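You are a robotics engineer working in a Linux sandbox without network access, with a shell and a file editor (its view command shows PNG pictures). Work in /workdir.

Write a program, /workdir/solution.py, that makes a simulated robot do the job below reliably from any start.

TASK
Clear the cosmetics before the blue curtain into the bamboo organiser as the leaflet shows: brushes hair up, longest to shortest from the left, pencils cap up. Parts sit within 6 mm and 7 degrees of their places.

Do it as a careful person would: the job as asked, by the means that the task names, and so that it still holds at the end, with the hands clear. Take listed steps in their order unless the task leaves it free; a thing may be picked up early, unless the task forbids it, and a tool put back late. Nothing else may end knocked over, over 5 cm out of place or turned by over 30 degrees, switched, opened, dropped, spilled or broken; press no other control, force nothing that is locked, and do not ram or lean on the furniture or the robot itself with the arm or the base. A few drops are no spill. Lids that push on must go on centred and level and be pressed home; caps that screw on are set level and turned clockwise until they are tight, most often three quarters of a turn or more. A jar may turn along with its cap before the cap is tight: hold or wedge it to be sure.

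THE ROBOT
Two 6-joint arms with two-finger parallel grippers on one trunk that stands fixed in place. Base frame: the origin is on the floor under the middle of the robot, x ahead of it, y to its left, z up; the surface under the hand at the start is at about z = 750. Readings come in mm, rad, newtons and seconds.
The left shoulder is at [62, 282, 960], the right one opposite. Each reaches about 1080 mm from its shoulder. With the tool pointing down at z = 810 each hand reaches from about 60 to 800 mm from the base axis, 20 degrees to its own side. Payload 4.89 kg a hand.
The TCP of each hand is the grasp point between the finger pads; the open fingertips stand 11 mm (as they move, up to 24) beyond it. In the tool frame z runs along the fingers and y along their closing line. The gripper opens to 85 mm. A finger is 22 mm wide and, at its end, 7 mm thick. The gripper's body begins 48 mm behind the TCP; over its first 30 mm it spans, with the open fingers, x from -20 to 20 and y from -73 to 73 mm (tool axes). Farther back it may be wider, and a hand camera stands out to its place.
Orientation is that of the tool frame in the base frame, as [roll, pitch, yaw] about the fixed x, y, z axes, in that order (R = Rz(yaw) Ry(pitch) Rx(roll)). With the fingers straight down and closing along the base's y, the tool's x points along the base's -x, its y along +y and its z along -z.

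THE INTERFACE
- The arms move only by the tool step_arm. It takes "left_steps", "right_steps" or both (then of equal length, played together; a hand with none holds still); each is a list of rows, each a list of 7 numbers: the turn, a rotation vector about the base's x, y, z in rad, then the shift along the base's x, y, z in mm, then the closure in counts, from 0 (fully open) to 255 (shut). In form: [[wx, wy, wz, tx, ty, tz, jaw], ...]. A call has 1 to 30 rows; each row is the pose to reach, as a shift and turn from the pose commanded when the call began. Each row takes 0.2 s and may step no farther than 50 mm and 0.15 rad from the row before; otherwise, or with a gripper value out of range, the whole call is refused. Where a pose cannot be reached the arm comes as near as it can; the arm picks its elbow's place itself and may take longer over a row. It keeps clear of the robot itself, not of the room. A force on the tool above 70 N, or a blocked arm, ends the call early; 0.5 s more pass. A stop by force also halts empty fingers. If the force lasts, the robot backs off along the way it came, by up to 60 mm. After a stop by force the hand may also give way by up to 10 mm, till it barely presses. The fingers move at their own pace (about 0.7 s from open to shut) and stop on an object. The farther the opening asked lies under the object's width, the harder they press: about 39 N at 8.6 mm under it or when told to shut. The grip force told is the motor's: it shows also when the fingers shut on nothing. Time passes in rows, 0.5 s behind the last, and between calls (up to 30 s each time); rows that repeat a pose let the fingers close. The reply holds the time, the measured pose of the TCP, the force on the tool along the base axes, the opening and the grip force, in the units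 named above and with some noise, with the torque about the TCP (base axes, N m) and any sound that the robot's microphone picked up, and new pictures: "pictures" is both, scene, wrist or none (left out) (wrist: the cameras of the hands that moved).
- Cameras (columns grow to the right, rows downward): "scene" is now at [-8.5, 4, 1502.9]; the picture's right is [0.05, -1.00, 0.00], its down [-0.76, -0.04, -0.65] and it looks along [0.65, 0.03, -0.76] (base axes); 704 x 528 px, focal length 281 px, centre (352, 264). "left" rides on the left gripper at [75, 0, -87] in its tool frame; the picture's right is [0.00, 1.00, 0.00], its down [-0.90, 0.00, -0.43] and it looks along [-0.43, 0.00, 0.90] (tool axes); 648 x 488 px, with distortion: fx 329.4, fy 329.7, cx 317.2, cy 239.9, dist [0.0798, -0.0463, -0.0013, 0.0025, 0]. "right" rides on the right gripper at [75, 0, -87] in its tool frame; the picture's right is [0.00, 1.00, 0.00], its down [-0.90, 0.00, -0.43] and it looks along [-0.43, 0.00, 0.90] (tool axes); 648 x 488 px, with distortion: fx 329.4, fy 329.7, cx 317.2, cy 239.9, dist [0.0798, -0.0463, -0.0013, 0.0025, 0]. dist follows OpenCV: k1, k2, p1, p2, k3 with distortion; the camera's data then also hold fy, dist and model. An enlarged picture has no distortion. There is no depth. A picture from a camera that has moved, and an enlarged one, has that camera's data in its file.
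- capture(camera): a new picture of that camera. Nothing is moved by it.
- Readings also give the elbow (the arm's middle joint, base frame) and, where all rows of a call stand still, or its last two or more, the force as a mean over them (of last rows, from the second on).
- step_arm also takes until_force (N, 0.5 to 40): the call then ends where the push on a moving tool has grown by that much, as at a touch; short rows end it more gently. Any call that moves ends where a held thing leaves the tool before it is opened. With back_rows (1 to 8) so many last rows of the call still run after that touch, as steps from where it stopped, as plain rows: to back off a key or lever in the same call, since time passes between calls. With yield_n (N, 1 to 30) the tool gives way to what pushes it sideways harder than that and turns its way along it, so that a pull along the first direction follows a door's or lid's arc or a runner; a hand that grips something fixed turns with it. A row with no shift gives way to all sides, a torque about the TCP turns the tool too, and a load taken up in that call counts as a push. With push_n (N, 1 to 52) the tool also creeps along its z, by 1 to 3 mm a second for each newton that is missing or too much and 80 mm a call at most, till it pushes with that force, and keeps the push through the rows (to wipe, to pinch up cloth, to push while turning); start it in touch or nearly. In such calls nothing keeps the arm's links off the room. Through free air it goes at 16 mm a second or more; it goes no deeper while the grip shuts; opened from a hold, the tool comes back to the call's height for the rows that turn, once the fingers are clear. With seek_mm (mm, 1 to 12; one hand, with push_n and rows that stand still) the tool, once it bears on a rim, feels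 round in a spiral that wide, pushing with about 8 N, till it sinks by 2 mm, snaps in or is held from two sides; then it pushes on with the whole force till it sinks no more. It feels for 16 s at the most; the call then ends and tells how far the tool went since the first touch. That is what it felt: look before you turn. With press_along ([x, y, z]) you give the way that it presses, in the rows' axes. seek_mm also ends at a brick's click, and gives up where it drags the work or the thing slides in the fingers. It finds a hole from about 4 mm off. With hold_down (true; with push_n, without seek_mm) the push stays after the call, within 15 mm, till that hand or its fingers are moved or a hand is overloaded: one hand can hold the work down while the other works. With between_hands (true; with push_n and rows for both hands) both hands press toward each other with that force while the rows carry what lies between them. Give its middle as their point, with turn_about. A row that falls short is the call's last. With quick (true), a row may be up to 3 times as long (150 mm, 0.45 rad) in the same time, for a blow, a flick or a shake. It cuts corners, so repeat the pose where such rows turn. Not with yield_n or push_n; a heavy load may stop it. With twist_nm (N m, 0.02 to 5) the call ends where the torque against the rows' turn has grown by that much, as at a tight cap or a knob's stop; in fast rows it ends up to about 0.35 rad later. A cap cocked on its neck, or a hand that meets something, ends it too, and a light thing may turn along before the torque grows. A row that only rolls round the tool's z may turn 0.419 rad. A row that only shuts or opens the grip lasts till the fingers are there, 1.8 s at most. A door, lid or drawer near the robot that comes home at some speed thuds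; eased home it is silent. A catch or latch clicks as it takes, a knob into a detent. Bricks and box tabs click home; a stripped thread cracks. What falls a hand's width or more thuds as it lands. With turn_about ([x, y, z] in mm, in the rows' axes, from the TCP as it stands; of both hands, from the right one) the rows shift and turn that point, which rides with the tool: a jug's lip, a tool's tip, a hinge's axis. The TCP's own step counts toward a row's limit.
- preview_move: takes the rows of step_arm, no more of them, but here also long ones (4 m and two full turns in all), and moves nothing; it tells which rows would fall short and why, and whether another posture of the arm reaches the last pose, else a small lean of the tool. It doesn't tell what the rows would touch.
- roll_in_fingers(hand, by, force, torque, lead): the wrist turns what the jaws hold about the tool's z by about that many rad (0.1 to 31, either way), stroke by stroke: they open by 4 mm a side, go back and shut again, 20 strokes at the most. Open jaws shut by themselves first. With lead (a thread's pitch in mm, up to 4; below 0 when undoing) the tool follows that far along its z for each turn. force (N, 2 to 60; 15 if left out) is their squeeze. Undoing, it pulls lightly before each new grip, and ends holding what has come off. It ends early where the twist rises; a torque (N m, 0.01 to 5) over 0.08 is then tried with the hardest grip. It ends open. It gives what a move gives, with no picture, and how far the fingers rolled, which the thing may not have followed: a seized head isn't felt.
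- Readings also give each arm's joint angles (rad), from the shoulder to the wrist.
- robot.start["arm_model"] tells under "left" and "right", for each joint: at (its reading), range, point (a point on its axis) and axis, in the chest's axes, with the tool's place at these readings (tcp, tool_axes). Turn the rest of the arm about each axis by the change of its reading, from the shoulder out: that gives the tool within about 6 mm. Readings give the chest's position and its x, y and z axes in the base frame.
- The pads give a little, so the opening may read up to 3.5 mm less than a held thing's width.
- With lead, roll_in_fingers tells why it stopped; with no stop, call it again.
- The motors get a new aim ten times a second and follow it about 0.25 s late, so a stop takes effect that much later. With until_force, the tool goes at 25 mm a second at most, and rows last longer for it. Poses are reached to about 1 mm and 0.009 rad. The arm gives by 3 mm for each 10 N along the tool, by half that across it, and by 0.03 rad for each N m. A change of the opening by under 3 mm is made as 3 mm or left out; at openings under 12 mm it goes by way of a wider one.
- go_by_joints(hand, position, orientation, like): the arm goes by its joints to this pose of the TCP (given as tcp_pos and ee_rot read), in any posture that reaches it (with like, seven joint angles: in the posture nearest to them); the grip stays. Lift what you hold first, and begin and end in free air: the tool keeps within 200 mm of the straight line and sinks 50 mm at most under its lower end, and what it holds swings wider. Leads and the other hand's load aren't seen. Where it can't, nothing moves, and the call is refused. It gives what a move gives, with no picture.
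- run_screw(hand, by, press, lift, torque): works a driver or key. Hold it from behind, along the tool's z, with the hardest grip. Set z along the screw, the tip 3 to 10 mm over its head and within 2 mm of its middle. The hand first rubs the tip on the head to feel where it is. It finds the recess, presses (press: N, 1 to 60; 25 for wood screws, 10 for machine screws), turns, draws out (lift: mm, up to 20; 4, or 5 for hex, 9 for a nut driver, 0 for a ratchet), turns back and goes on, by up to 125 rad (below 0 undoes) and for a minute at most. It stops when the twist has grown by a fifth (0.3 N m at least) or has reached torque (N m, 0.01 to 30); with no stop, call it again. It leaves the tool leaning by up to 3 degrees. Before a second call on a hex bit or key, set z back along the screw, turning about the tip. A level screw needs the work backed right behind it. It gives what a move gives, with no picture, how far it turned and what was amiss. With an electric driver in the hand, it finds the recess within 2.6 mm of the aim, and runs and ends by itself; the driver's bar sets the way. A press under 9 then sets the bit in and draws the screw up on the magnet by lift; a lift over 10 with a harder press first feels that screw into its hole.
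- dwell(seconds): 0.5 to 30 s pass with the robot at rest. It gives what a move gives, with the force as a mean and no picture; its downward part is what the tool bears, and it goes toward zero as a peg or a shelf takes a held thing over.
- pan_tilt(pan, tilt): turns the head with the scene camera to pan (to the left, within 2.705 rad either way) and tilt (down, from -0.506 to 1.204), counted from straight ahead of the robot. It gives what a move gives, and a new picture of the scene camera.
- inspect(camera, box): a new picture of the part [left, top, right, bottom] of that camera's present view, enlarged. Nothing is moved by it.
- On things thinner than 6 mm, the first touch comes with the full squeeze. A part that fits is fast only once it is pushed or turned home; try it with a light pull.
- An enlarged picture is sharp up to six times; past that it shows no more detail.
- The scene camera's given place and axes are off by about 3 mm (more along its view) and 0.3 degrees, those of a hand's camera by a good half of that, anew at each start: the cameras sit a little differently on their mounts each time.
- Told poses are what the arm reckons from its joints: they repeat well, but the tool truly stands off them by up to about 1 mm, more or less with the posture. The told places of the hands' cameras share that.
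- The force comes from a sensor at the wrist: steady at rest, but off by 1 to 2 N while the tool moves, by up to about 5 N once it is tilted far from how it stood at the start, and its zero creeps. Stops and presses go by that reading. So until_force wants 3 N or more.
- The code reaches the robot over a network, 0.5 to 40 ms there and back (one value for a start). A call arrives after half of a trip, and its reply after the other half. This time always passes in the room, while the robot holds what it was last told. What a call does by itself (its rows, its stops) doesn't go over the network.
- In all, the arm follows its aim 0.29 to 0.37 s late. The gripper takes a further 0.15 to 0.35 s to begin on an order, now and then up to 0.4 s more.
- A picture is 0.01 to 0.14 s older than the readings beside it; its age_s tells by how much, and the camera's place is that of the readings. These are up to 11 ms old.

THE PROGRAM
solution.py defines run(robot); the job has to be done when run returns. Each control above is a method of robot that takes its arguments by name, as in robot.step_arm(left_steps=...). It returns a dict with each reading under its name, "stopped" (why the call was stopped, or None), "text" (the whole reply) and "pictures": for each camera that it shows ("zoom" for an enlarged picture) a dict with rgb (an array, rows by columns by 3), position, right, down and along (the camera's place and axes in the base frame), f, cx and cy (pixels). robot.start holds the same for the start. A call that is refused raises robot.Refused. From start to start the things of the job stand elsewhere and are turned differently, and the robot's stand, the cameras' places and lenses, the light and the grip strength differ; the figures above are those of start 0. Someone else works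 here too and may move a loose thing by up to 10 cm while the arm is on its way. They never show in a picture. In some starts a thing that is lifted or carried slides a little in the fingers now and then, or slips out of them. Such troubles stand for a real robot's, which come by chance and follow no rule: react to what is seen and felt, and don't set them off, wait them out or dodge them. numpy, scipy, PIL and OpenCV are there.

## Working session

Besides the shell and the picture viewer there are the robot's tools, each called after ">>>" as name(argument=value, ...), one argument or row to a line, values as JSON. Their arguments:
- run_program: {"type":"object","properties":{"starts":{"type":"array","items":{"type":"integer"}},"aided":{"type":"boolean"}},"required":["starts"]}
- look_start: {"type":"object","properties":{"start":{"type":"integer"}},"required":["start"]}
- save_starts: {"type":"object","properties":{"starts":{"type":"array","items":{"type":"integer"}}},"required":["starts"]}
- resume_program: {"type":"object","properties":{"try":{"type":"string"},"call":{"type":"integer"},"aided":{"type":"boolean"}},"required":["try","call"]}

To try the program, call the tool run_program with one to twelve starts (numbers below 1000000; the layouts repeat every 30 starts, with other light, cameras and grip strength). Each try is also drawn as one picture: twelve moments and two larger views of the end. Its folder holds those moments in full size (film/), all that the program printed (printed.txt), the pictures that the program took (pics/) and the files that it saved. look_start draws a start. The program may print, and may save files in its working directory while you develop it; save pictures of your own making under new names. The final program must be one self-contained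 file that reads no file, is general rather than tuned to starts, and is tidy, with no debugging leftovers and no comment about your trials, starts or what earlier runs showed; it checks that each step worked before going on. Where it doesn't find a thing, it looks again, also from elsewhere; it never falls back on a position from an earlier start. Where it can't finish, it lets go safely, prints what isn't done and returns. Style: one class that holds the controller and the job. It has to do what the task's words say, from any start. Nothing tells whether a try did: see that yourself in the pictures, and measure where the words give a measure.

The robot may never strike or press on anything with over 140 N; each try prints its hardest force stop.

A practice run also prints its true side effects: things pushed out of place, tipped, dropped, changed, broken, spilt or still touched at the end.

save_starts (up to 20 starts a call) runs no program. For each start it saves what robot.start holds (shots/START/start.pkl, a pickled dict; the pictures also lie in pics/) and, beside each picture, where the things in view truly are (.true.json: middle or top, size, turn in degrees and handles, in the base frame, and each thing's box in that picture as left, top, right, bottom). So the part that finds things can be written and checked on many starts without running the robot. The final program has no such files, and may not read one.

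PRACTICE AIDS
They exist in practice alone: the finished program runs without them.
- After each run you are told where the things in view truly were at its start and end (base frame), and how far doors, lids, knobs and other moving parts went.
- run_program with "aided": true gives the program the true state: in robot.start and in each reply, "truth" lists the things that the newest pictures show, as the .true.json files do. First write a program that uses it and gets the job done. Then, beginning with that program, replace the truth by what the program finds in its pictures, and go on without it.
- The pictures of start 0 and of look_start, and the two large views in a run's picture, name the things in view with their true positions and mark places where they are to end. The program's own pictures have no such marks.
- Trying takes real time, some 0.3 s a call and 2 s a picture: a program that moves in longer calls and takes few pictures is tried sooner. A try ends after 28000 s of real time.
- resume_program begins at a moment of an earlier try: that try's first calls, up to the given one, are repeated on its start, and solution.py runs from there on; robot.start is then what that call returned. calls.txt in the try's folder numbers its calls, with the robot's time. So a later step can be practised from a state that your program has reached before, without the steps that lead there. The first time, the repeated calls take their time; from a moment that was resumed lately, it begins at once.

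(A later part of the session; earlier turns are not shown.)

```bash
cd /workdir; cat src/i_move.py; cat dev/x3.py; cat dev/build.sh
```

```text
    # ------------------------------------------------------------ moving

    def tool(self, side):
        """The measured pose of a hand."""
        matrix = pose(self.readings[side + '_tcp_pos'])
        matrix[:3, :3] = Rotation.from_euler('xyz', self.readings[side + '_ee_rot']).as_matrix()
        return matrix

    def width(self, side):
        """The measured opening of a hand."""
        return self.readings[side + '_grip_width']

    def play(self, side, tools, gaps=None, **options):
        """Sends the hand through these poses. Returns whether nothing stopped it."""
        gaps = np.broadcast_to(self.gap[side] if gaps is None else gaps, len(tools))
        counts = np.interp(gaps, (0, 5.5, 12, 18.8, 34.8, 52, 68.8, 85),
                           (255, 238, 220, 199, 150, 100, 50, 0))
        for first in range(0, len(tools), 23):  # so few rows turn by less than half a turn
            now, part = self.tool(side), slice(first, first + 23)
            if not near(now, tools[first], 49, 0.148):
                return False
            turns = Rotation.from_matrix(tools[part, :3, :3] @ now[:3, :3].T).as_rotvec()
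            rows = np.column_stack([turns, tools[part, :3, 3] - now[:3, 3], counts[part]])
            self.readings.update(self.robot.step_arm(**{side + '_steps': rows.tolist()}, **options))
            self.gap[side] = float(gaps[part][-1])
            if self.readings['stopped']:
                self.doubtful |= 'until_force' not in options
                if 'blocked' in self.readings['stopped']:  # this counts as two failed grips
                    self.failed[side] += [tools[-1]] * 2
                return False
        return True

    def glide(self, side, *goals, step=40.0, gap=None, **options):
        """Moves straight through nearby poses. Returns whether the last one was reached."""
        states = [to_state(self.tool(side))]
        for goal in goals:
            states.append(to_state(goal))
            states[-1][3] = states[-2][3] + wrap(states[-1][3] - states[-2][3])
        tools = trace(states, step, 0.12)
        return self.play(side, tools, gap, **options) and self.is_at(side, goals[-1])

    def is_at(self, side, goal):
        return near(self.tool(side), goal, 5, 0.05)

    def set_gap(self, side, gap):
        self.play(side, self.tool(side)[None], gap)

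    def feel_down(self, side, goal, step, force=3.0):
        """Creeps toward a pose. Returns whether something was touched on the way."""
        return not self.glide(side, goal, step=step, until_force=force)

    def fly(self, side, goal, load=None, gap=None):
        """Goes to a pose by a clear route, with a thing in the hand or without."""
        gaps = self.width(side), gap or self.width(side)
        chain = self.route(side, self.tool(side), goal, gaps, load)
        if chain is None:
            return False
        pace = (42, 0.125) if load is None else (30, 0.11) if load.lies else (15, 0.08)
        up = trace(chain[:3], *pace)
        narrowing = up[-1:] if gaps[1] < gaps[0] - 4 else up[:0]
        down = trace(chain[-2:], min(pace[0], 30), 0.11)
        on = np.concatenate([narrowing, trace(chain[2:-1], *pace), down, [goal]])
        gaps = [self.gap[side]] * len(up) + [gap or self.gap[side]] * len(on)
        return self.play(side, np.concatenate([up, on]), gaps) and self.is_at(side, goal)

    def draw_back(self):
        """Takes the hands straight back from the curtains, whose places are not known yet."""
        for side in SIDES:
            tool = self.tool(side)
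            self.glide(side, shifted(tool, (PARKED[side][0] - tool[0, 3], 0, 0)), step=25)

    def park(self, *sides):
        """Takes hands out of the head camera's view and the other arm's way."""
        goals = {side: tool_pose(PARKED[side], 0) for side in sides}
        return all([self.is_at(side, goal) or self.fly(side, goal) for side, goal in goals.items()])

    def travel(self, side, goal, load=None, gap=None):
        """Goes to a pose once the other hand is out of the way."""
        return self.park(OTHER[side]) and self.fly(side, goal, load, gap)


# ================= debugging harness
import pickle, time, traceback
np.set_printoptions(suppress=True, precision=1, linewidth=170)
class Spy:
    def __init__(s, robot): s.r=robot; s.n=0; s.start=robot.start; s.Refused=robot.Refused; s.truth=robot.start.get('truth'); s.t=0
    def __getattr__(s, k):
        f=getattr(s.r,k)
        def g(**a):
            out=f(**a); s.n+=1; s.t=out.get('t',s.t)
            if out.get('truth') is not None and out.get('pictures'): s.truth=out['truth']
            if out.get('stopped') or 'sound' in out.get('text','').lower() or 'heard' in out.get('text','').lower():
                side='left' if 'left_steps' in a else 'right'
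                snd=[l for l in out.get('text','').split('\n') if 'sound' in l.lower() or 'heard' in l.lower()]
                log('   stop', str(out.get('stopped'))[:70], snd, np.array(out.get(side+'_tcp_pos',0)), np.array(out.get(side+'_contact_force',0)), out.get(side+'_grip_width'))
            odd=[k for k in out if 'reach' in k or 'short' in k]
            if odd or 'reach' in out.get('text','') or 'short' in out.get('text',''): log('   REACH',[(k,out[k]) for k in odd],[l[:160] for l in out.get('text','').split('\n') if 'reach' in l or 'short' in l])
            return out
        return g
KEEP=None
LOG=open('log.txt','w'); REC=[]; G={}; NOTE=[]
def log(*a): print(f"{G['spy'].n:4d} {G['spy'].t:6.1f}",*a,file=LOG,flush=True)
def state(j): return dict(site=j.site,home=j.home,mount={k:v.copy() for k,v in j.mount.items()},things={t.name:(t.pose,t.held,t.stowed,t.measured) for t in j.things},
    readings={k:v for k,v in j.readings.items() if k not in('pictures','text','arm_model','truth')},truth=G['spy'].truth,n=G['spy'].n)
def true_of(t):
    T=G['spy'].truth
    T=T.get('things') if isinstance(T,dict) else T
    for x in T or []:
        if x['name']==t.name: return x
def vs_truth(t,at):
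    x=true_of(t)
    return '' if not x else f"true-est {np.array(x['centre'])-middle(t,at)} tilt {x['tilt']} yaw {x['yaw']}"
def watch(name):
    f=globals()[name]
    def g(view,thing,*a):
        out=f(view,thing,*a)
        if not G.get('quiet'):
            start=a[0]@thing.held if name=='fit_held' else a[0]
            d=(np.linalg.inv(start)@out[0]); d=carry(d,(0,0,thing.length/2))-(0,0,thing.length/2)
            REC.append(dict(kind=name,pic=view.pic,name=thing.name,args=a,out=out,held=thing.held))
            if name!='fit_resting' or a[1]!=3 or out[1]<.45 and out[2]>.6: log('  ',name,thing.name,a[1:] if name=='fit_resting' else '','d',d,f'score {out[1]:.2f} share {out[2]:.2f}',vs_truth(thing,out[0]))
        return out
    globals()[name]=g
for _n in ('fit_resting','fit_leaning'): watch(_n)
_fo=fit_organiser
def fit_organiser(views,site,*a):
    out=_fo(views,site,*a); log('   organiser',(out[0]-site)[:3,3],f'yaw {1e3*(out[0][1,0]-site[1,0]):.1f} sup {out[2]:.2f}',out[0][:3,3]); return out
for _n in ('cap_evidence','nozzle_turn','ferrule_width'):
    def _w(f,n):
        def g(view,thing,at):
            o=f(view,thing,at); log('  ',n,thing.name,o and round(float(o),3)); REC.append(dict(kind=n,pic=view.pic,name=thing.name,args=(at,),out=o)); return o
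        return g
    globals()[_n]=_w(globals()[_n],_n)
class Debug(Tidier):
    def prepared(s,camera,picture):
        v=super().prepared(camera,picture); v.pic=G['spy'].n; REC.append(dict(kind='pic',camera=camera,**state(s))); return v
    def search(s,*v):
        G['quiet']=True; m=s.missing(); super().search(*v); G['quiet']=False
        log('search',len(v),'found',[t.name for t in m if t.pose is not None] if len(m)<16 else '..','missing',[t.name for t in s.missing()])
    def scan(s,v):
        m=s.missing(); super().scan(v); log('scan found',[t.name for t in m if t.pose is not None])
    def lose(s,t):
        log('LOSE',t.name); NOTE.append(f'lose {t.name}@{G["spy"].n}'); super().lose(t)
    def route(s,side,a,b,*r):
        o=super().route(side,a,b,*r)
        if o is None: log('NOROUTE',side,to_state(a),to_state(b)); NOTE.append(f'noroute@{G["spy"].n}'); REC.append(dict(kind='noroute',side=side,a=a,b=b,**state(s)))
        return o
    def low_route(s,side,ends,gap,load):
        o=super().low_route(side,ends,gap,load)
        if o is None: log('   no lane',load.name)
        return o
    def is_at(s,side,goal):
        o=super().is_at(side,goal); e=np.linalg.norm((goal-s.tool(side))[:3,3])
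        if not o and e<60: log('   not at',side,(s.tool(side)-goal)[:3,3],to_state(goal)*[1,1,1,57,57,57])
        return o
    def next_move(s,t):
        t0=time.process_time(); REC.append(dict(kind='plan',name=t.name,**state(s))); m=super().next_move(t)
        log('PLAN',t.name,'->',m and (m[0].name,m[1].side,'room %.1f gap %.0f'%(m[1].room,m[1].gap),to_state(m[1].tool)*[1,1,1,57,57,57],None if m[2] is None else middle(m[0],m[2])),'%.1fs'%(time.process_time()-t0))
        if not m: NOTE.append('noplan '+t.name)
        return m
    def feel_down(s,side,goal,*a):
        o=super().feel_down(side,goal,*a); log('   feel',a,o,'left to go',(s.tool(side)-goal)[:3,3],'F',np.array(s.readings[side+'_contact_force'])); return o
def _wrap(n):
    def g(s,*a):
        o=getattr(Tidier,n)(s,*a); nm=a[0].name if a and isinstance(a[0],Thing) else ''
        log(n.upper(),nm,o,'w',s.readings['left_grip_width'],s.readings['right_grip_width'])
        if o is False: NOTE.append(f'{n} {nm} failed@{G["spy"].n}')
        return o
    setattr(Debug,n,g)
for _n in ('lift_out','grasp','insert','put_aside','lay_down','withdraw','survey','measure_organiser','check_holes'): _wrap(_n)
_wd=Debug.withdraw
def _withdraw(s,t):
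    _wd(s,t)
    if t.lean and t.stowed:
        x=true_of(t) or dict(centre=[0,0],tilt=-1); h=carry(s.site,(*t.hole[:2],0))[:2]
        log('LEAN',t.name,'est %.1f'%np.degrees(np.arccos(t.pose[2,2])),np.degrees(t.pose[:2,2]),'c',middle(t)[:2]-h,'true',x['tilt'],np.array(x['centre'][:2])-h)
Debug.withdraw=_withdraw
def _lg(s,side,t,gap):
    Tidier.let_go(s,side,t,gap); d=np.linalg.inv(s.seat(t))@t.pose
    if s.in_hole(t): log('   RELEASE',t.name,'foot',d[:3,3],'lean',np.degrees(d[:2,2])); REC.append(dict(kind='release',name=t.name,pose=t.pose,site=s.site,tool=s.tool(side),n=G['spy'].n))
Debug.let_go=_lg
def run(robot):
    G['spy']=Spy(robot); j=Debug(G['spy'])
    try: j.work()
    except Exception: traceback.print_exc(); log(traceback.format_exc())
    REC.append(dict(kind='end',**state(j))); pickle.dump(REC,open('rec.pkl','wb')); print(f"t {G['spy'].t:.0f} calls {G['spy'].n}",'; '.join(NOTE[:25]))
_fh=fit_held
def fit_held(view,t,tool):
    o=_fh(view,t,tool); d=np.linalg.inv(tool@t.held)@o[0]; x=true_of(t)
    log('   HELD',t.name,'foot',d[:3,3],'swing %.0f'%np.degrees(tilt_of(d)),'tilt %.0f'%np.degrees(tilt_of(o[0])),'true',x and x['tilt'],'score %.2f'%o[1])
    if not near(o[0],tool@t.held,14,.15): NOTE.append(f'swung {t.name}@{G["spy"].n}')
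    return o
#!/bin/bash
# build.sh [extra files]: solution.py = src parts + extras
cd /workdir; cat src/*.py "$@" > solution.py; python3 -m py_compile solution.py
```

```bash
cd /workdir; cat src/a_tables.py; cat src/g_class.py; cat dev/rec.py
```

```text
"""Sorts the cosmetics into the bamboo organiser.

The head camera finds the things, the hand cameras measure them before each grip. The left hand
sets everything into its hole; what it cannot take directly is first laid out in front of it.
Lengths are in mm, angles in rad. A pose is a 4 x 4 matrix; a thing's own z runs from its foot
to its top (hair, cap or lid).
"""
import itertools
from collections import Counter, namedtuple
from types import SimpleNamespace

import cv2
import numpy as np
from scipy.optimize import least_squares
from scipy.sparse import coo_matrix, csgraph
from scipy.spatial import cKDTree
from scipy.spatial.transform import Rotation

TABLE = 750.0
FLOOR = 756.0  # bottom of the organiser's holes
EDGE = -128.0  # x of the table's front edge, from the organiser's middle
UP = np.array([0.0, 0.0, 1.0])
SIDES = ('left', 'right')
OTHER = {'left': 'right', 'right': 'left'}
PARKED = {'left': (400, 540, 1120), 'right': (400, -560, 1100)}
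CRUISE = 1000.0  # an empty hand travels above everything that may stand on the table
OPEN_AIR = (480.0, 0.0)  # routes give way toward here, off the curtain and the shelf
LIKELY = 0.33  # least quality of a find
PRESENT = 0.36  # least outline score of a thing that is where it was expected
SNUG = 2.0  # slack under which a grip is taken only for want of a better one
GOOD_GRIP = 2.5  # merit at which a search for something better ends

# The organiser's steps: two corners, from its middle, and the height of the top.
TIERS = (((-100, -170), (2, 170), 768), ((2, -170), (52, 24), 796),
         ((2, 24), (100, 170), 790), ((52, -170), (100, 24), 816))

# How far from the organiser's edges the head's picture is searched, in one round after the other.
HEAD_REACHES = (12, 8, 6, 4, 3, 2)

# Where the hands stand to measure the organiser: place from its middle, yaw and tilt.
LEFT_STANDS = (((-10, -50, 990), 1.1, 0.0), ((-20, 0, 990), 0.0, 0.0),
               ((-35, -60, 920), 0.0, 0.7), ((-20, 20, 990), -1.1, 0.0))
RIGHT_STANDS = (((0, -210, 1000), 1.5, 0.45), ((-110, -190, 1000), 0.8, 0.45))

# Where the left hand stands to see what is in the organiser.
CHECK_STANDS = (((-40, -80, 960), 0.0, 0.75), ((-40, 70, 960), 0.3, 0.75),
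                ((-10, -120, 1010), 0.6, 0.4))

# Where it stands, from the foot of a brush, to see from the side how that leans.
LEAN_STAND = ((-45, -100, 220), 1.0, 0.5)

# Corners of the room above the table that the head camera searches, from the organiser's middle.
TABLE_SPAN = ((-128, -170, 750), (200, -170, 800), (-128, -830, 750), (190, -830, 920))

# Points on the table over which the hands search, from the organiser's middle.
STATIONS = ((60, -290, 750), (90, -510, 750), (70, -730, 750))

# Where to try in turn, from the middle of a hole, if a thing meets the rim.
NUDGES = ((0, 0, 0), (2, 0, 0), (-2, 0, 0), (0, 2, 0), (0, -2, 0))

# The things in the leaflet's order.
#   parts    its shape from the foot up: (upper end, lower radius, upper radius, tint)
#   looks    the same for what a camera makes out of it, where that differs
#   square   whether its section is square; lobes: the depth of a three-lobed lid's waves
#   hole     x and y from the organiser's middle, the height of the rim, and the radius
#   rest     the height of its axis at foot and top when it lies; without this, it stands
#   grip     the stretch of its length that may be held
#   seam     where a pencil's cap begins; ferrule: where a black brush's bright band begins
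#   nozzle   the reach and the height of a pump's nozzle
#   turns    how many equal turns about its axis fit the leaflet, where the leaflet shows one
#   slant    the shift and turn from upright in which it is let go, so that it settles best
#   lean     how far a brush that is slack in its hole may lean before it is set in anew
THINGS = {
    'powder brush': dict(
        parts=[(89, 2.8, 6.6, 'mint'), (120.5, 6.6, 6.1, 'mint'), (158.5, 5.8, 5.8, 'teal'),
               (184, 8.5, 10.0, 'tan')],
        hole=(77, 4, 816, 7.8), rest=(2.8, 11.4), grip=(90, 140),
        slant=((2.6, 1.1, 0), (-0.008, 0.019, 0)), lean=0.044),
    'eyeliner brush': dict(
        parts=[(90, 1.3, 2.8, 'black'), (131, 2.8, 2.7, 'black'), (162.5, 2.7, 1.9, 'metal'),
               (173, 1.9, 1.5, None)],
        hole=(77, -27, 816, 4.6), rest=(1.5, 3.8), grip=(78, 135), ferrule=131,
        slant=((0.6, 0, 0), (0, 0.02, 0)), lean=0.09),
    'eyebrow brush': dict(
        parts=[(119.5, 5.7, 5.7, 'blue'), (159.5, 5.2, 3.2, 'blue'), (169, 3.0, 3.0, None)],
        hole=(77, -58, 816, 7.2), rest=(5.6, 5.6), grip=(78, 112)),
    'blush brush': dict(
        parts=[(90, 6.4, 7.1, 'white'), (127, 6.7, 7.5, 'plum'), (162, 9.5, 10.5, 'black')],
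        hole=(77, -89, 816, 8.5), rest=(6.3, 7.7), grip=(78, 112)),
    'lip brush': dict(
        parts=[(71, 1.7, 3.5, 'black'), (100.5, 3.5, 3.3, 'black'), (139.5, 3.3, 3.3, 'metal'),
               (151, 3.0, 2.5, None)],
        hole=(77, -120, 816, 5.3), rest=(3.0, 3.8), grip=(76, 122), ferrule=100.5,
        slant=((0.5, 0, 0), (0, 0.02, 0))),
    'eyeshadow brush': dict(
        parts=[(58, 2.2, 4.8, 'black'), (76.5, 4.8, 4.4, 'black'), (120.5, 4.7, 4.7, 'metal'),
               (131, 4.5, 4.0, None)],
        hole=(77, -151, 816, 6.5), rest=(4.8, 4.8), grip=(76, 104), ferrule=76.5,
        slant=((0.2, 0, 0), (0, 0.017, 0))),
    'lip balm': dict(
        parts=[(44, 6.9, 6.9, 'mint'), (77, 6.9, 6.9, 'mint')], square=True,
        hole=(26, -5, 796, 9.4), rest=(7.0, 7.0), grip=(56, 64), seam=44, turns=4),
    'eyeliner pen': dict(
        parts=[(104, 4.2, 4.2, 'black')],
        hole=(26, -55, 796, 5.8), rest=(4.2, 4.2), grip=(56, 84), seam=73),
    'eyebrow pencil': dict(
        parts=[(82, 4.7, 4.7, 'plum')],
        hole=(26, -115, 796, 6.5), rest=(4.7, 4.7), grip=(56, 68), seam=57.5),
    'lip liner': dict(
        parts=[(89, 4.2, 4.2, 'metal')],
        hole=(26, -138, 796, 6.5), rest=(4.2, 4.2), grip=(56, 72), seam=62.5),
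    'toner bottle': dict(
        parts=[(130, 24.7, 24.7, 'sky'), (171, 25.3, 25.3, 'sky')],
        hole=(52, 134, 790, 26.2), grip=(96, 116)),
    'lotion pump bottle': dict(
        parts=[(114, 25.0, 25.0, 'sky'), (119, 25.0, 22.5, 'sky'), (124.5, 22.5, 17.0, 'sky'),
               (143, 17.0, 17.0, 'sky'), (154, 4.5, 4.5, None), (165, 10.0, 10.0, 'white')],
        hole=(52, 64, 790, 26.6), grip=(88, 104), nozzle=(36, 159.3), turns=1,
        slant=((0, 0, 0), (0, 0, -0.022))),
    'face cream jar': dict(
        parts=[(31, 35.0, 35.0, 'lilac'), (49, 36.3, 36.3, None)],
        hole=(-50, 122, 768, 36.5), grip=(40, 44)),
    'cleansing balm jar': dict(
        parts=[(28, 30.7, 30.7, 'teal'), (42, 37.0, 36.9, 'aqua'), (47, 36.9, 33.5, 'aqua'),
               (53, 33.5, 16.0, 'aqua')], lobes=0.037,
        hole=(-50, 30, 768, 33.5), grip=(36, 40)),
    'face powder jar': dict(
        parts=[(46.5, 30.6, 30.6, 'white')],
        hole=(-50, -56.5, 768, 32.5), grip=(37, 41)),
    'foundation bottle': dict(
        parts=[(43, 17.0, 17.0, None), (64, 11.3, 11.3, None)], square=True,
        looks=[(10.5, 0.1, 0.1, None), (35.5, 12.4, 12.4, 'tan'), (42, 12.4, 11.3, 'tan'),
               (64, 11.3, 11.3, None)],
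        hole=(-50, -132.5, 768, 25.0), grip=(42, 46), turns=1),
}

# Colours as ranges of (brightness, red, blue, purple), in log units against the bare table.
# Black is told by its contrast with what lies around it.
ANY = (-9, 9)
TINTS = {
    'metal': ((0.45, 9), (-0.25, 9), (-0.12, 9), (-0.05, 9)),
    'plum': ((-0.4, 0.85), (-0.1, 9), (-0.05, 9), (0.13, 9)),
    'white': ((0.85, 9), (-0.12, 0.06), (-0.1, 0.1), ANY),
    'lilac': ((0.5, 9), (-0.1, 0.06), (0.06, 0.25), ANY),
    'tan': ((0.0, 9), (0.02, 9), (-9, -0.11), ANY),
    'mint': ((0.75, 9), (-0.32, -0.17), (-0.16, 0.01), ANY),
    'teal': ((0.0, 1.2), (-9, -0.33), (-0.2, 0.18), ANY),
    'aqua': ((0.5, 9), (-9, -0.36), (-0.1, 0.3), ANY),
    'sky': ((0.55, 9), (-0.52, -0.26), (0.12, 0.3), ANY),
    'blue': ((0.0, 9), (-9, -0.6), (0.28, 9), ANY),
}

# The order of searching: plain things first, so that they can be masked; look-alikes together.
SEARCH_ORDER = (
    ('toner bottle', 'lotion pump bottle'),
    ('face cream jar', 'cleansing balm jar', 'face powder jar', 'foundation bottle'),
    ('powder brush', 'eyebrow brush', 'blush brush', 'lip balm'),
    ('eyeliner brush', 'lip brush', 'eyeshadow brush', 'eyebrow pencil', 'lip liner'),
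    ('eyeliner pen',),
)


# ---------------------------------------------------------------- the job

class Tidier:
    """Holds the controller, what is known of the table, and the steps of the job."""

    def __init__(self, robot):
        self.robot = robot
        self.readings = dict(robot.start)
        self.things = [Thing(name) for name in THINGS]
        self.gap = {'left': 85.0, 'right': 85.0}
        self.mount = {'left': np.zeros(6), 'right': np.zeros(6), 'scene': np.zeros(6)}
        self.home = None  # where the organiser was first found; the room is laid out from it
        self.site = None  # where the organiser is now
        self.site_known = False
        self.head = None  # the head camera's whole view
        self.failed = {'left': [], 'right': []}  # tool poses of grips that did not work
        self.cramped = False  # whether, for want of room, a hand may graze a fold or a brush
        self.doubtful = True  # whether something has left the place where it was known

    def loose(self):
        return [thing for thing in self.things if thing.pose is not None and not thing.stowed]

    def missing(self):
        return [thing for thing in self.things if thing.pose is None and thing.held is None]

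    def move_site(self, site):
        """Notes a new place of the organiser, and with it of what stands in it."""
        for thing in self.things:
            if thing.stowed:
                thing.pose = site @ np.linalg.inv(self.site) @ thing.pose
        self.site = site

    def in_hole(self, thing):
        return thing.pose is not None and near(thing.pose, self.seat(thing), 10, np.pi)

    def lose(self, thing):
        thing.pose, thing.held, thing.stowed, thing.measured = None, None, False, False
        self.doubtful = True

    def reject(self, thing):
        """Gives up a place at which a close look does not show the thing."""
        if not thing.measured:
            thing.decoys.append(middle(thing))
        self.lose(thing)
from lib import *
import pickle
class Run:
    def __init__(s,run):
        s.dir=run if '/' in run else glob.glob(f'/workdir/runs/{run}*')[0]; s.rec=pickle.load(open(s.dir+'/rec.pkl','rb'))
        s.pics={r['n']:r for r in s.rec if r['kind']=='pic'}
        calls=[int(l.split()[0]) for l in open(s.dir+'/calls.txt') if l.split()[0].isdigit() and l.split()[3] in ('capture','inspect','pan_tilt')]
        s.files=dict(zip(calls,sorted(glob.glob(s.dir+'/pics/*.png'),key=lambda f:int(os.path.basename(f).split('_')[0]))[3:]))
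    def file(s,n): return s.files[n]
    def job(s,r):
        r=s.pics[r] if not isinstance(r,dict) else r
        class R: start=r['readings']
        j=Tidier(R); j.site,j.home,j.mount=r['site'],r['home'],r['mount']
        for t in j.things: t.pose,t.held,t.stowed,t.measured=r['things'][t.name]
        j.by={t.name:t for t in j.things}; return j
    def view(s,n):
        j=s.job(n); return j,j.prepared(s.pics[n]['camera'],load(s.file(n)))
    def im(s,n,g=.65,k=1):
        im=gam(load(s.file(n))['rgb'],g)[:,:,::-1].copy()
        return im if k==1 else cv2.resize(im,None,fx=k,fy=k,interpolation=cv2.INTER_CUBIC)
    def fits(s,n): return [r for r in s.rec if r.get('pic')==n and r['kind'].startswith('fit')]
    def show(s,n,k=1,only=None):
        j,v=s.view(n); im=s.im(n,k=k)
        for r in s.fits(n):
            if only and r['name']!=only or r['kind']=='fit_resting' and r['args'][1]==3 and not only: continue
            draw(im,v,j.by[r['name']],r['out'][0],(0,255,255),k)
        cv2.putText(im,str(n),(4,16),0,.55,(255,255,255)); return im
    def true(s,n,name):
        T=s.pics[n]['truth']; T=T.get('things') if isinstance(T,dict) else T
        return next((x for x in T or [] if x['name']==name),None)
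if __name__=='__main__':
    R=Run(sys.argv[1]); ns=[int(a) for a in sys.argv[2:]]; mont([R.show(n) for n in ns],'/workdir/pics/a.png',min(3,len(ns)))
```

```bash
cd /workdir; grep -n "^def \|^class " src/ca_see.py; sed -n '/^def edge_scores/,/^def fit_held/p' src/ca_see.py
```

```text
5:def project(view, points):
18:def sample(image, pixels):
26:def make_view(picture):
40:def remounted(view, mount):
46:def hide(view, points):
55:def hide_thing(view, thing, at):
59:def hide_organiser(view, site):
64:def hide_hand(view, tool, gap):
73:def section(thing, radius):
84:def mesh(thing):
100:def outline(thing, eye):
124:def edge_scores(view, thing, poses):
142:def fit_outline(view, thing, pose_of, *stages):
162:class Thing:
182:def tint_maps(view, grid):
207:def probes(thing):
246:def blend(scores, sizes):
253:def search_table(view, maps, thing, grid):
296:def scan_table(views, thing, grid):
311:def skin(view, thing, at, along, radius):
319:def ferrule_shift(view, thing, at, reach):
329:def ferrule_width(view, thing, at):
339:def fit_resting(view, thing, at, span, any_turn=True):
366:def fit_leaning(view, thing, at, way=None):
383:def fit_held(view, thing, tool):
405:def overlap(thing, at, other, other_at):
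413:def reversed_pose(thing, at):
418:def candidates(view, maps, thing, grid):
429:def identify(views, group, grid):
445:def cap_evidence(view, thing, at):
459:def nozzle_turn(view, thing, at):
476:def turned_right(view, thing, at):
def edge_scores(view, thing, poses):
    """For each pose, how well the thing's outline lies on edges (0 to 1); the share in view."""
    centre = poses[len(poses) // 2]
    points, vectors = outline(thing, carry(np.linalg.inv(centre), view.eye))
    along = project(view, carry(centre, points + vectors / 2)) - project(
        view, carry(centre, points - vectors / 2))
    weights = np.linalg.norm(along, axis=1)
    tx, ty = unit(along).T
    pixels = project(view, carry(poses, points))
    edges = sample(view.edges, pixels)
    across = (edges * np.column_stack([ty * ty, -2 * tx * ty, tx * tx])).sum(-1)
    strength = np.sqrt(np.maximum(2 * across - edges[..., 0] - edges[..., 2], 0))
    free = sample(view.free, pixels)
    seen = free[len(poses) // 2] @ weights
    evidence = (strength / (strength + 0.06) - PRESENT) * free  # what is hidden tells nothing
    return PRESENT + evidence @ weights / max(seen, 0.2 * weights.sum()), seen / weights.sum()


def fit_outline(view, thing, pose_of, *stages):
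    """Searches the parameters of pose_of (in mm), within the spans of one stage after the other.

    Returns the pose with the best outline, its score and the share of the outline in view.
    """
    reach = np.max(stages, 0).astype(float)
    best = np.zeros(len(reach))
    distance = np.linalg.norm(middle(thing, pose_of(best[None])[0]) - view.eye)
    step = max(1.3 * distance / view.fx, 0.55)
    rounds = [(np.array(spans), step) for spans in stages]
    rounds += [(np.minimum(reach, step), step / 2), (np.minimum(reach, step / 3), step / 6)]
    for spans, step in rounds:
        axes = [step * np.arange(-count, count + 1) for count in np.ceil(spans / step - 1e-6)]
        trials = best + np.array(list(itertools.product(*axes)))
        scores, share = edge_scores(view, thing, pose_of(trials))
        pick = np.argmax(scores - 0.01 * ((trials / (reach + 1e-6)) ** 2).sum(1))
        best = trials[pick]
    return pose_of(best[None])[0], scores[pick], share


class Thing:
    """One of the cosmetics: its row of THINGS, and what is known of it now."""

    square, lobes, turns, slant = False, 0.0, 0, ()
    rest = seam = ferrule = nozzle = lean = None

    def __init__(self, name):
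        self.name, self.looks = name, THINGS[name]['parts']
        vars(self).update(THINGS[name])
        self.length, self.lies, self.mesh = self.parts[-1][0], self.rest is not None, mesh(self)
        self.tall = self.length > 100 and not self.lies
        self.firm = self.looks[-2 if 'brush' in name else -1][0]  # where a brush's hair begins
        self.depth = self.hole[2] - FLOOR
        self.pose = None  # where it rests, if that is known
        self.held = None  # its pose in the tool frame while it is carried
        self.measured = False  # whether a hand's camera has made out its place and turn
        self.stowed = False
        self.decoys = []  # places where something else was taken for it


def tint_maps(view, grid):
    """For each tint, how well each pixel matches it (0 to 1); grid holds points of the table."""
    red, green, blue = cv2.split(view.log)
    features = np.dstack([(red + green + blue) / 3, red - green, blue - green,
                          red - green + 0.4 * (blue - green)])
    points = grid[::4, ::4].reshape(-1, 3)
    pixels = project(view, points)
    shown = sample(view.free, pixels) > 0.99
    if shown.sum() < 30:
        return None
    features -= np.median(sample(features, pixels[shown]), 0)
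    maps, softness = {}, np.array([0.35, 0.09, 0.09, 0.1], np.float32)
    for tint, ranges in TINTS.items():
        low, high = np.array(ranges, np.float32).T
        beyond = np.maximum(low - features, features - high).clip(0)
        maps[tint] = (1 - beyond / softness).clip(0).prod(2)
    per_mm = view.fx / np.median(np.linalg.norm(points[shown] - view.eye, axis=1))
    thin, wide, broad = (2 * int(half * per_mm) + 3 for half in (1.6, 3.5, 16))
    light = cv2.morphologyEx(features[..., 0] * view.free, cv2.MORPH_OPEN, np.ones((thin, thin)))
    around = cv2.medianBlur((128 + 80 * light.clip(-1.5, 0.3)).astype(np.uint8), broad)
    unshaded = 0.3 + 0.7 * cv2.erode(view.free, np.ones((wide, wide)))
    maps['black'] = (((around.astype(np.float32) - 128) / 80 - light) / 0.45).clip(0, 1) * unshaded
    return maps


def probes(thing):
    """Weighted points on and beside a thing, its x toward the eye, by their tints.

    Also returns for each tint what the weights of the points on the thing add up to.
    """
    found, sizes, low = [], Counter(), 0.0

    def slice_at(s, r, tint, weight):
        if thing.lies:
            found.append(((0, 0, s), tint, weight))
        else:
            found.extend(((r * np.cos(a), r * np.sin(a), s), tint, weight / 3) for a in (-1, 0, 1))
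        beside = 1.3 * r + 3 if thing.lies else r + 5 + 4 * thing.square
        against = -weight / (2 if thing.lies else 4)
        found.extend(((0, y, s), tint, against) for y in (beside, -beside))

    for high, r_low, r_high, tint in thing.looks:
        count = max(2, round((high - low) / 8))
        for share in (np.arange(count) + 0.5) / count:
            slice_at(low + share * (high - low), r_low + share * (r_high - r_low), tint, 1.0)
        sizes[tint] += count
        low = high
    (_, r_foot, _, foot_tint), (_, _, r_top, top_tint) = thing.looks[0], thing.looks[-1]
    if thing.lies:
        for beyond in (5, 10):
            slice_at(-beyond, r_foot, foot_tint, -1.0)
            slice_at(low + beyond, r_top, top_tint, -1.0)
    else:
        for a in (-0.7, 0, 0.7):
            way = np.array([np.cos(a), np.sin(a), 0])
            found += [(way * (r_foot + 6), foot_tint, -0.5),
                      (low * UP - way * (r_top + 7), top_tint, -0.4),
                      (low * UP - way * r_top * 0.7, top_tint, 0.7)]
            sizes[top_tint] += 0.7
    del sizes[None]
    return {tint: [(np.array(point, float), weight) for point, own, weight in found if own == tint]
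            for tint in sizes}, sizes


def blend(scores, sizes):
    """One score from those of a thing's tints; a thing must show all of them."""
    total = sum(np.sqrt(size) for size in sizes.values())
    return np.exp(sum(np.log(np.clip(scores[tint] / size, 0.1, 1)) * float(np.sqrt(size) / total)
                      for tint, size in sizes.items()))


def search_table(view, maps, thing, grid):
    """The places on a grid of table points (2 mm apart) that look most like the thing."""
    groups, sizes = probes(thing)
    rows, columns = grid.shape[:2]
    best, yaws = np.zeros((rows, columns), np.float32), np.zeros((rows, columns))
    if thing.lies:
        pixels = project(view, grid + UP * np.mean(thing.rest))
        soft = {tint: cv2.GaussianBlur(maps[tint] * view.free, (0, 0), 1) for tint in groups}
        plans = {tint: np.pad(sample(soft[tint], pixels), 60) for tint in groups}
        for yaw in np.arange(0, np.pi if thing.seam else 2 * np.pi, 4.0 / thing.length):
            at = resting_pose(thing, 0, 0, yaw)
            scores = {tint: np.zeros_like(best) for tint in groups}
            for tint, marks in groups.items():
                for point, weight in marks:
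                    i, j = np.rint(carry(at, point)[:2] / 2).astype(int) + 60
                    scores[tint] += weight * plans[tint][i:i + rows, j:j + columns]
            score = blend(scores, sizes)
            score[:int(abs(np.cos(yaw)) * thing.length / 6) + 2] = 0  # it would hang over the edge
            yaws[score > best] = yaw
            best = np.maximum(best, score)
    else:
        toward = unit((view.eye - grid) * (1, 1, 0))
        aside = np.cross(UP, toward)
        seen = {tint: maps[tint] * view.free for tint in groups}
        scores = {tint: np.zeros_like(best) for tint in groups}
        for tint, marks in groups.items():
            for (x, y, z), weight in marks:
                pixels = project(view, grid + x * toward + y * aside + z * UP)
                scores[tint] += weight * sample(seen[tint], pixels)
        best = blend(scores, sizes)
    peaks = []
    for _ in range(6):
        i, j = np.unravel_index(best.argmax(), best.shape)
        at = resting_pose(thing, *grid[i, j, :2], yaws[i, j])
        if best[i, j] < 0.25:
            break
        peaks.append((float(best[i, j]), at))
        local = carry(np.linalg.inv(at), grid)
        best[(np.hypot(local[..., 0] * (not thing.lies), local[..., 1]) < (8 if thing.lies else 25))
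             & (np.abs(local[..., 2] - thing.length / 2) < thing.length / 2 + 5)] = 0
    return peaks


def scan_table(views, thing, grid):
    """Where on a grid of table points a standing thing's outline fits best, and how well."""
    best = 0.0, None
    for i, j in itertools.product(*(range(0, count, 17) for count in grid.shape[:2])):
        points = grid[i:i + 17, j:j + 17].reshape(-1, 3)
        poses = shifted(np.tile(np.eye(4), (len(points), 1, 1)), points)
        fits = (edge_scores(view, thing, poses) for view in views)
        evidence = sum((scores - PRESENT) * share for scores, share in fits)
        for decoy in thing.decoys:
            evidence[np.linalg.norm(middle(thing, poses) - decoy, axis=1) < 12] = 0
        if evidence.max() > best[0]:
            best = evidence.max(), poses[evidence.argmax()]
    return best


def skin(view, thing, at, along, radius):
    """The pixels of the side of a stick that faces the camera: rows across it, columns along it."""
    toward = unit(carry(np.linalg.inv(at), view.eye) * (1, 1, 0))
    angles = np.linspace(-0.9, 0.9, 19)[:, None]
    arc = radius * (np.cos(angles) * toward + np.sin(angles) * np.cross(UP, toward))
    return project(view, carry(at, arc[:, None] + along[:, None] * UP))


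def ferrule_shift(view, thing, at, reach):
    """How far beyond its place in this pose a black brush's bright ferrule begins; 0 if unseen."""
    shifts = np.arange(-reach - 20, reach + 20, 0.25)
    pixels = skin(view, thing, at, thing.ferrule + shifts, radius_at(thing, thing.ferrule))
    light = sample(view.log, pixels).mean((0, 2))
    steps = sum(np.convolve(light, np.repeat((1, -1), count) / count, 'same') for count in (12, 80))
    steps *= (np.abs(shifts) < reach) * (sample(view.free, pixels).mean(0) > 0.5)
    return shifts[steps.argmax()] if steps.max() > 0.8 else 0.0


def ferrule_width(view, thing, at):
    """The width of the bright band where a black brush has its ferrule; 0 if there is none."""
    across = np.arange(-6.4, 6.5, 0.2)
    points = [[(0, y, thing.ferrule + s) for s in range(19, 31)] for y in across]
    light = np.median(sample(view.log, project(view, carry(at, points))).mean(2), 1)
    left, right = np.array_split(np.gradient(cv2.blur(light, (1, 3))[:, 0]), 2)
    bright = light[np.abs(across) < 1.5].mean() - min(light[0], light[-1]) > 0.5
    return 0.2 * (len(left) - left.argmax() + right.argmin()) * bright


def fit_resting(view, thing, at, span, any_turn=True):
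    """Refines the pose of a thing on the table. Returns it, its score and the share in view."""
    centre, way = middle(thing, at), unit(at[:3, 2 if thing.lies else 0] * (1, 1, 0))
    lever = thing.length / 2 if thing.lies else 3.0 if thing.lobes else 12.0

    def pose_of(rows):
        turns = flat_poses(rows / lever)
        along = turns[:, :3, :3] @ way if thing.lies else way
        turns[:, :3, 3] = centre + rows[:, :1] * along + rows[:, 1:2] * np.cross(UP, way)
        return turns @ shifted(at, -centre)

    if thing.ferrule:
        at = fit_outline(view, thing, pose_of, (0, span, span))[0]
        way = unit(at[:3, 2] * (1, 1, 0))
        at = shifted(at, way * ferrule_shift(view, thing, at, 5 * span))
        centre = middle(thing, at)
        return fit_outline(view, thing, pose_of, (0, 1.5, 1.5))
    if thing.lies:
        return fit_outline(view, thing, pose_of, (0, span, span), (2.5 * span, 0, 0), (1, 1, 1))
    if not (thing.lobes or thing.square):
        return fit_outline(view, thing, pose_of, (span, span, 0))
    if not any_turn:
        return fit_outline(view, thing, pose_of, (span, span, 0), (1, 1, 1))
    turn = 1.05 if thing.lobes else 0.8
    return fit_outline(view, thing, pose_of, (span, span, 0), (2.5, 2.5, turn * lever), (1, 1, 1))


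def fit_leaning(view, thing, at, way=None):
    """Refines the pose of a thing in its hole; a stick leans along a way, or across the view."""
    if not thing.lies:
        return fit_resting(view, thing, at, 2.5, False)
    way = np.cross(UP, view.eye - at[:3, 3]) if way is None else way
    way, height = unit(way * (1, 1, 0)), (thing.depth + thing.firm) / 2

    def pose_of(rows):
        shown, foot = rows[:, :1], 2.5 * rows[:, 1:]  # the hidden foot is searched in wider steps
        leans = shifted(np.tile(at, (len(rows), 1, 1)), foot * way)
        turns = (shown - foot) / height * np.cross(UP, way)
        leans[:, :3, :3] = Rotation.from_rotvec(turns).as_matrix() @ at[:3, :3]
        return leans

    return fit_outline(view, thing, pose_of, (0.14 * height, 0), (2, 3.5 if thing.lean else 0))


def fit_held(view, thing, tool):
```

```bash
cd /workdir; cat src/j_look.py
```

```text
    # ------------------------------------------------------------ looking

    def view(self, camera):
        """What a camera sees now."""
        picture = self.robot.capture(camera=camera)['pictures'][camera]
        return self.prepared(camera, picture)

    def prepared(self, camera, picture):
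        view = remounted(make_view(picture), self.mount[camera])
        if camera in SIDES:
            hide_hand(view, self.tool(camera), self.width(camera))
        return view

    def zoom(self, camera, view, points, most=4.0):
        """The part of a camera's present view that shows these points, enlarged."""
        pixels, size = project(view, points), np.array(view.free.shape[::-1])
        low, high = np.clip([pixels.min(0), pixels.max(0)], 0, size)
        half = size / 2 * np.clip(1.05 * np.max((high - low) / size), 1 / most, 0.98)
        centre = np.clip((low + high) / 2, half, size - half)
        box = [int(edge) for edge in (*(centre - half), *(centre + half))]
        return self.prepared(camera, self.robot.inspect(camera=camera, box=box)['pictures']['zoom'])

    def head_mosaic(self, points):
        """The head's view of these points, put together from enlarged tiles of equal exposure."""
        whole = self.robot.capture(camera='scene')['pictures']['scene']['rgb']
        pixels, size, tile = project(self.head, points), np.array(whole.shape[1::-1]), (128, 96)
        low, high = np.clip([pixels.min(0), pixels.max(0)], 0, size)
        counts = np.ceil((high - low) / tile - 0.1).astype(int).clip(1)
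        first = np.clip((low + high - counts * tile) / 2, 0, size - counts * tile).astype(int)
        pictures = []
        for j, i in np.ndindex(*counts[::-1]):
            left, top = (first + np.multiply(tile, (i, j))).tolist()
            box = [left, top, left + tile[0], top + tile[1]]
            picture = self.robot.inspect(camera='scene', box=box)['pictures']['zoom']
            gain = whole[top:box[3], left:box[2]].mean((0, 1)) / picture['rgb'].mean((0, 1))
            pictures.append({**picture, 'rgb': picture['rgb'] * gain})
        rows = np.reshape([one['rgb'] for one in pictures], (*counts[::-1], *whole.shape))
        mosaic = np.vstack([np.hstack(row) for row in rows])
        return self.prepared('scene', {**pictures[0], 'rgb': mosaic})

    def masked(self, view, subject=None, organiser=True):
        """A copy of a view in which what may hide the subject is marked."""
        view = SimpleNamespace(**vars(view) | dict(free=view.free.copy()))
        farthest = np.inf
        if subject and (self.in_hole(subject) or view.axes[2, 2] > -0.5):  # seen from the side
            farthest = np.linalg.norm((subject.pose[:3, 3] - view.eye)[:2])
        elif organiser:
            hide_organiser(view, self.site)
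        for thing in self.things:
            if (thing.pose is not None and thing is not subject
                    and np.linalg.norm((thing.pose[:3, 3] - view.eye)[:2]) < farthest):
                hide_thing(view, thing, thing.pose)
        return view

    def find_organiser(self):
        """Finds the organiser with the head camera, turning the head if need be."""
        for pan, tilt in (0.0, 0.8), (0.4, 0.8), (0.0, 0.6), (-0.4, 0.8):
            picture = self.robot.pan_tilt(pan=pan, tilt=tilt)['pictures']['scene']
            self.head = self.prepared('scene', picture)
            site = find_bamboo(self.head)
            if site is not None:
                close = self.zoom('scene', self.head, organiser_corners(site), 6.0)
                self.move_site(fit_organiser([close], site, (9, 9, 0, 0.04), 0, HEAD_REACHES)[0])
                return True
        return False

    def calibrate(self, side, stands, site_spread):
        """Looks at the organiser from several stands and fits it and the hand camera's mount."""
        views = []
        for place, yaw, tilt in stands:
            if self.travel(side, tool_pose(carry(self.site, place), yaw, tilt)):
                close = self.zoom(side, self.view(side), organiser_corners(self.site))
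                views.append(self.masked(close, organiser=False))
        if len(views) < 2:
            return False
        reaches = (10, 7, 5, 4, 3, 2, 1.5) if max(site_spread) > 1 else (5, 4, 3, 2, 1.5)
        site, mount, support = fit_organiser(views, self.site, site_spread, 1.7, reaches)
        if support < 0.4:
            return False
        self.move_site(site)
        self.mount[side] += mount
        return True

    def measure_organiser(self):
        """Measures the organiser, and by it how the three cameras sit on their mounts."""
        for _ in range(3):
            self.park('right', 'left')
            if not self.find_organiser():
                return False
            if self.home is None:
                self.home = pose(self.site[:3, 3] * (1, 1, 0))
            if self.calibrate('left', LEFT_STANDS, (5, 5, 0.4, 0.03)):
                break
        else:
            return False
        if np.linalg.norm(self.site[:2, 3] - self.home[:2, 3]) < 18:
            self.home = pose(self.site[:3, 3] * (1, 1, 0))
        self.park('left')
        close = self.zoom('scene', self.head, organiser_corners(self.site), 6.0)
        close = self.masked(close, organiser=False)
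        self.mount['scene'] += fit_organiser([close], self.site, (0,) * 4, 3.0, HEAD_REACHES)[1]
        self.calibrate('right', RIGHT_STANDS, (0.3, 0.3, 0.3, 0.001))
        self.site_known = self.doubtful = True
        return True

    def table_grid(self):
        """Points 2 mm apart on the table before the curtain."""
        x, y = np.meshgrid(np.arange(-128, 212, 2), np.arange(-850, -138, 2), indexing='ij')
        return np.dstack([x, y, 0 * x + TABLE]) + self.home[:3, 3]

    def search(self, *views):
        """Looks in these views for the things whose places are not known."""
        grid = self.table_grid()
        for names in SEARCH_ORDER:
            group = [thing for thing in self.missing() if thing.name in names]
            for thing, at, _ in identify(map(self.masked, views), group, grid) if group else ():
                thing.pose = at

    def scan(self, views):
        """Looks for missing jars and bottles by their outlines alone, the plainest first."""
        while views:
            open_views, grid = [self.masked(view) for view in views], self.table_grid()
            finds = [(*scan_table(open_views, thing, grid), thing)
                     for thing in self.missing() if not thing.lies]
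            evidence, at, thing = max(finds, key=lambda find: find[0], default=(0, None, None))
            if evidence < 0.18:
                return
            thing.pose = at

    def drop_absent(self, view, things):
        """Gives up the places of things that a view should show and does not."""
        for thing in things:
            at, score, share = fit_resting(self.masked(view, thing), thing, thing.pose, 3, False)
            if share > 0.6 and score < PRESENT:
                self.lose(thing)

    def look_down(self, point, attempt=0):
        """Takes a hand to where its camera looks down on a point. Returns which hand, or None."""
        solids, stands = self.obstacles(), []
        for side, short in itertools.product(SIDES, (15, 60, 105, 150)):
            way = unit((point - shoulder(side)) * (1, 1, 0))
            place = point * (1, 1, 0) - short * way + CRUISE * UP
            stand = tool_pose(place, np.arctan2(way[1], way[0]) / 2)
            if clearance(side, stand, 85, solids)[0] > 10:
                stands.append((side, stand))
        for side, stand in stands[attempt % max(len(stands), 1):]:
            if self.travel(side, stand, gap=85):
                return side
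        return None

    def is_own_ferrule(self, view, thing, at):
        """Tells a black brush from its like by the ferrule, and gives the place to its owner."""
        width = ferrule_width(view, thing, at)
        if not width:
            return False
        owner = min((other for other in self.things if other.ferrule),
                    key=lambda other: abs(np.log(2 * other.parts[-2][2] / width)))
        if owner is not thing and not (owner.measured or owner.stowed):
            centre = carry(at, (0, 0, thing.ferrule - owner.ferrule + owner.length / 2))
            owner.pose = resting_pose(owner, *centre[:2], heading(thing, at))
            self.lose(thing)
        return owner is thing

    def measure(self, side, view, thing):
        """Measures a resting thing that a hand's camera shows. Returns whether that worked."""
        open_view, at = self.masked(view, thing), thing.pose
        for _ in range(4):
            start, (at, score, share) = at, fit_resting(open_view, thing, at, 8, not thing.measured)
            if np.linalg.norm(middle(thing, at) - middle(thing, start)) < 7:
                break
        taken = any(overlap(thing, at, other, other.pose)
                    for other in self.loose() if other.measured and not thing.measured)
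        if taken or share > 0.35 and score < PRESENT:
            self.reject(thing)
        if taken or share < 0.2 or score < PRESENT:
            return False
        close = self.masked(self.zoom(side, view, surroundings(thing, at)), thing)
        at, score, _ = max((fit_resting(close, thing, at, span, False) for span in (1.5, 7)),
                           key=lambda fit: fit[1])
        if score < PRESENT + 0.05:
            return False
        if thing.ferrule and not thing.measured and not self.is_own_ferrule(close, thing, at):
            return False
        if thing.measured:
            turned = at if np.linalg.norm(middle(thing, at) - middle(thing)) < 8 else None
        else:
            turned = turned_right(close, thing, at)
        thing.measured = turned is not None
        thing.pose = turned if thing.measured else at
        return thing.measured

    def examine(self, thing):
        """Measures a thing from above, and with it those close by that are not measured yet."""
        for attempt in range(4):
            if thing.measured or thing.pose is None:
                return
            centre = middle(thing)
            side = self.look_down(centre, 2 * attempt + attempt // 2)
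            if side:
                view = self.view(side)
                for other in [thing] + [other for other in self.loose() if other is not thing]:
                    if (other.pose is not None and not other.measured
                            and np.linalg.norm((middle(other) - centre)[:2]) < 115):
                        self.measure(side, view, other)
        if thing.pose is not None and thing.lies and not thing.measured:
            self.reject(thing)

    def examine_all(self):
        for thing in sorted(self.loose(), key=lambda thing: -middle(thing)[1]):
            self.examine(thing)

    def stands_in_hole(self, thing, view):
        """Whether a view shows the thing in its hole; None if it shows too little of it."""
        known, stowed = thing.pose, thing.stowed
        thing.pose, thing.stowed = self.seat(thing), True
        if known is not None:
            thing.pose[:3, :3] = known[:3, :3]
        at, score, share = fit_leaning(self.masked(view, thing), thing, thing.pose)
        if share > 0.2 and score > PRESENT:
            thing.pose = at
            return True
        thing.pose, thing.stowed = known, stowed
        return False if share > 0.2 else None

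    def check_holes(self, things):
        """Looks at these things' holes from several stands; a thing that none shows is lost."""
        absent = set()
        for place, yaw, tilt in CHECK_STANDS:
            stand = tool_pose(carry(self.site, place), yaw, tilt)
            if things and self.travel('left', stand, gap=85):
                view = self.view('left')
                verdicts = {thing: self.stands_in_hole(thing, view) for thing in things}
                absent |= {thing for thing in things if verdicts[thing] is False}
                things = [thing for thing in things if not verdicts[thing]]
        for thing in absent.intersection(things):
            self.lose(thing)

    def survey(self, attempt):
        """Checks the whole table with the head camera; the hands look for what that misses."""
        self.park('right', 'left')
        view = self.head_mosaic(carry(self.home, TABLE_SPAN))
        self.drop_absent(view, self.loose())
        self.search(view)
        self.examine_all()
        if self.missing():
            sides = (self.look_down(carry(self.home, station), 2 * attempt) for station in STATIONS)
            views = [self.view(side) for side in sides if side]
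            self.scan(views)
            self.search(*views)
            self.examine_all()
        self.doubtful = False

    def locate(self, thing):
        """Makes sure of what lies on the table. Returns whether this thing's place is known."""
        for attempt in range(4):
            if self.doubtful or thing.pose is None:
                self.survey(attempt)
            self.examine(thing)
            if thing.pose is not None:
                return True
        self.check_holes([thing])  # it may have slipped from the fingers into its hole
        return False
```

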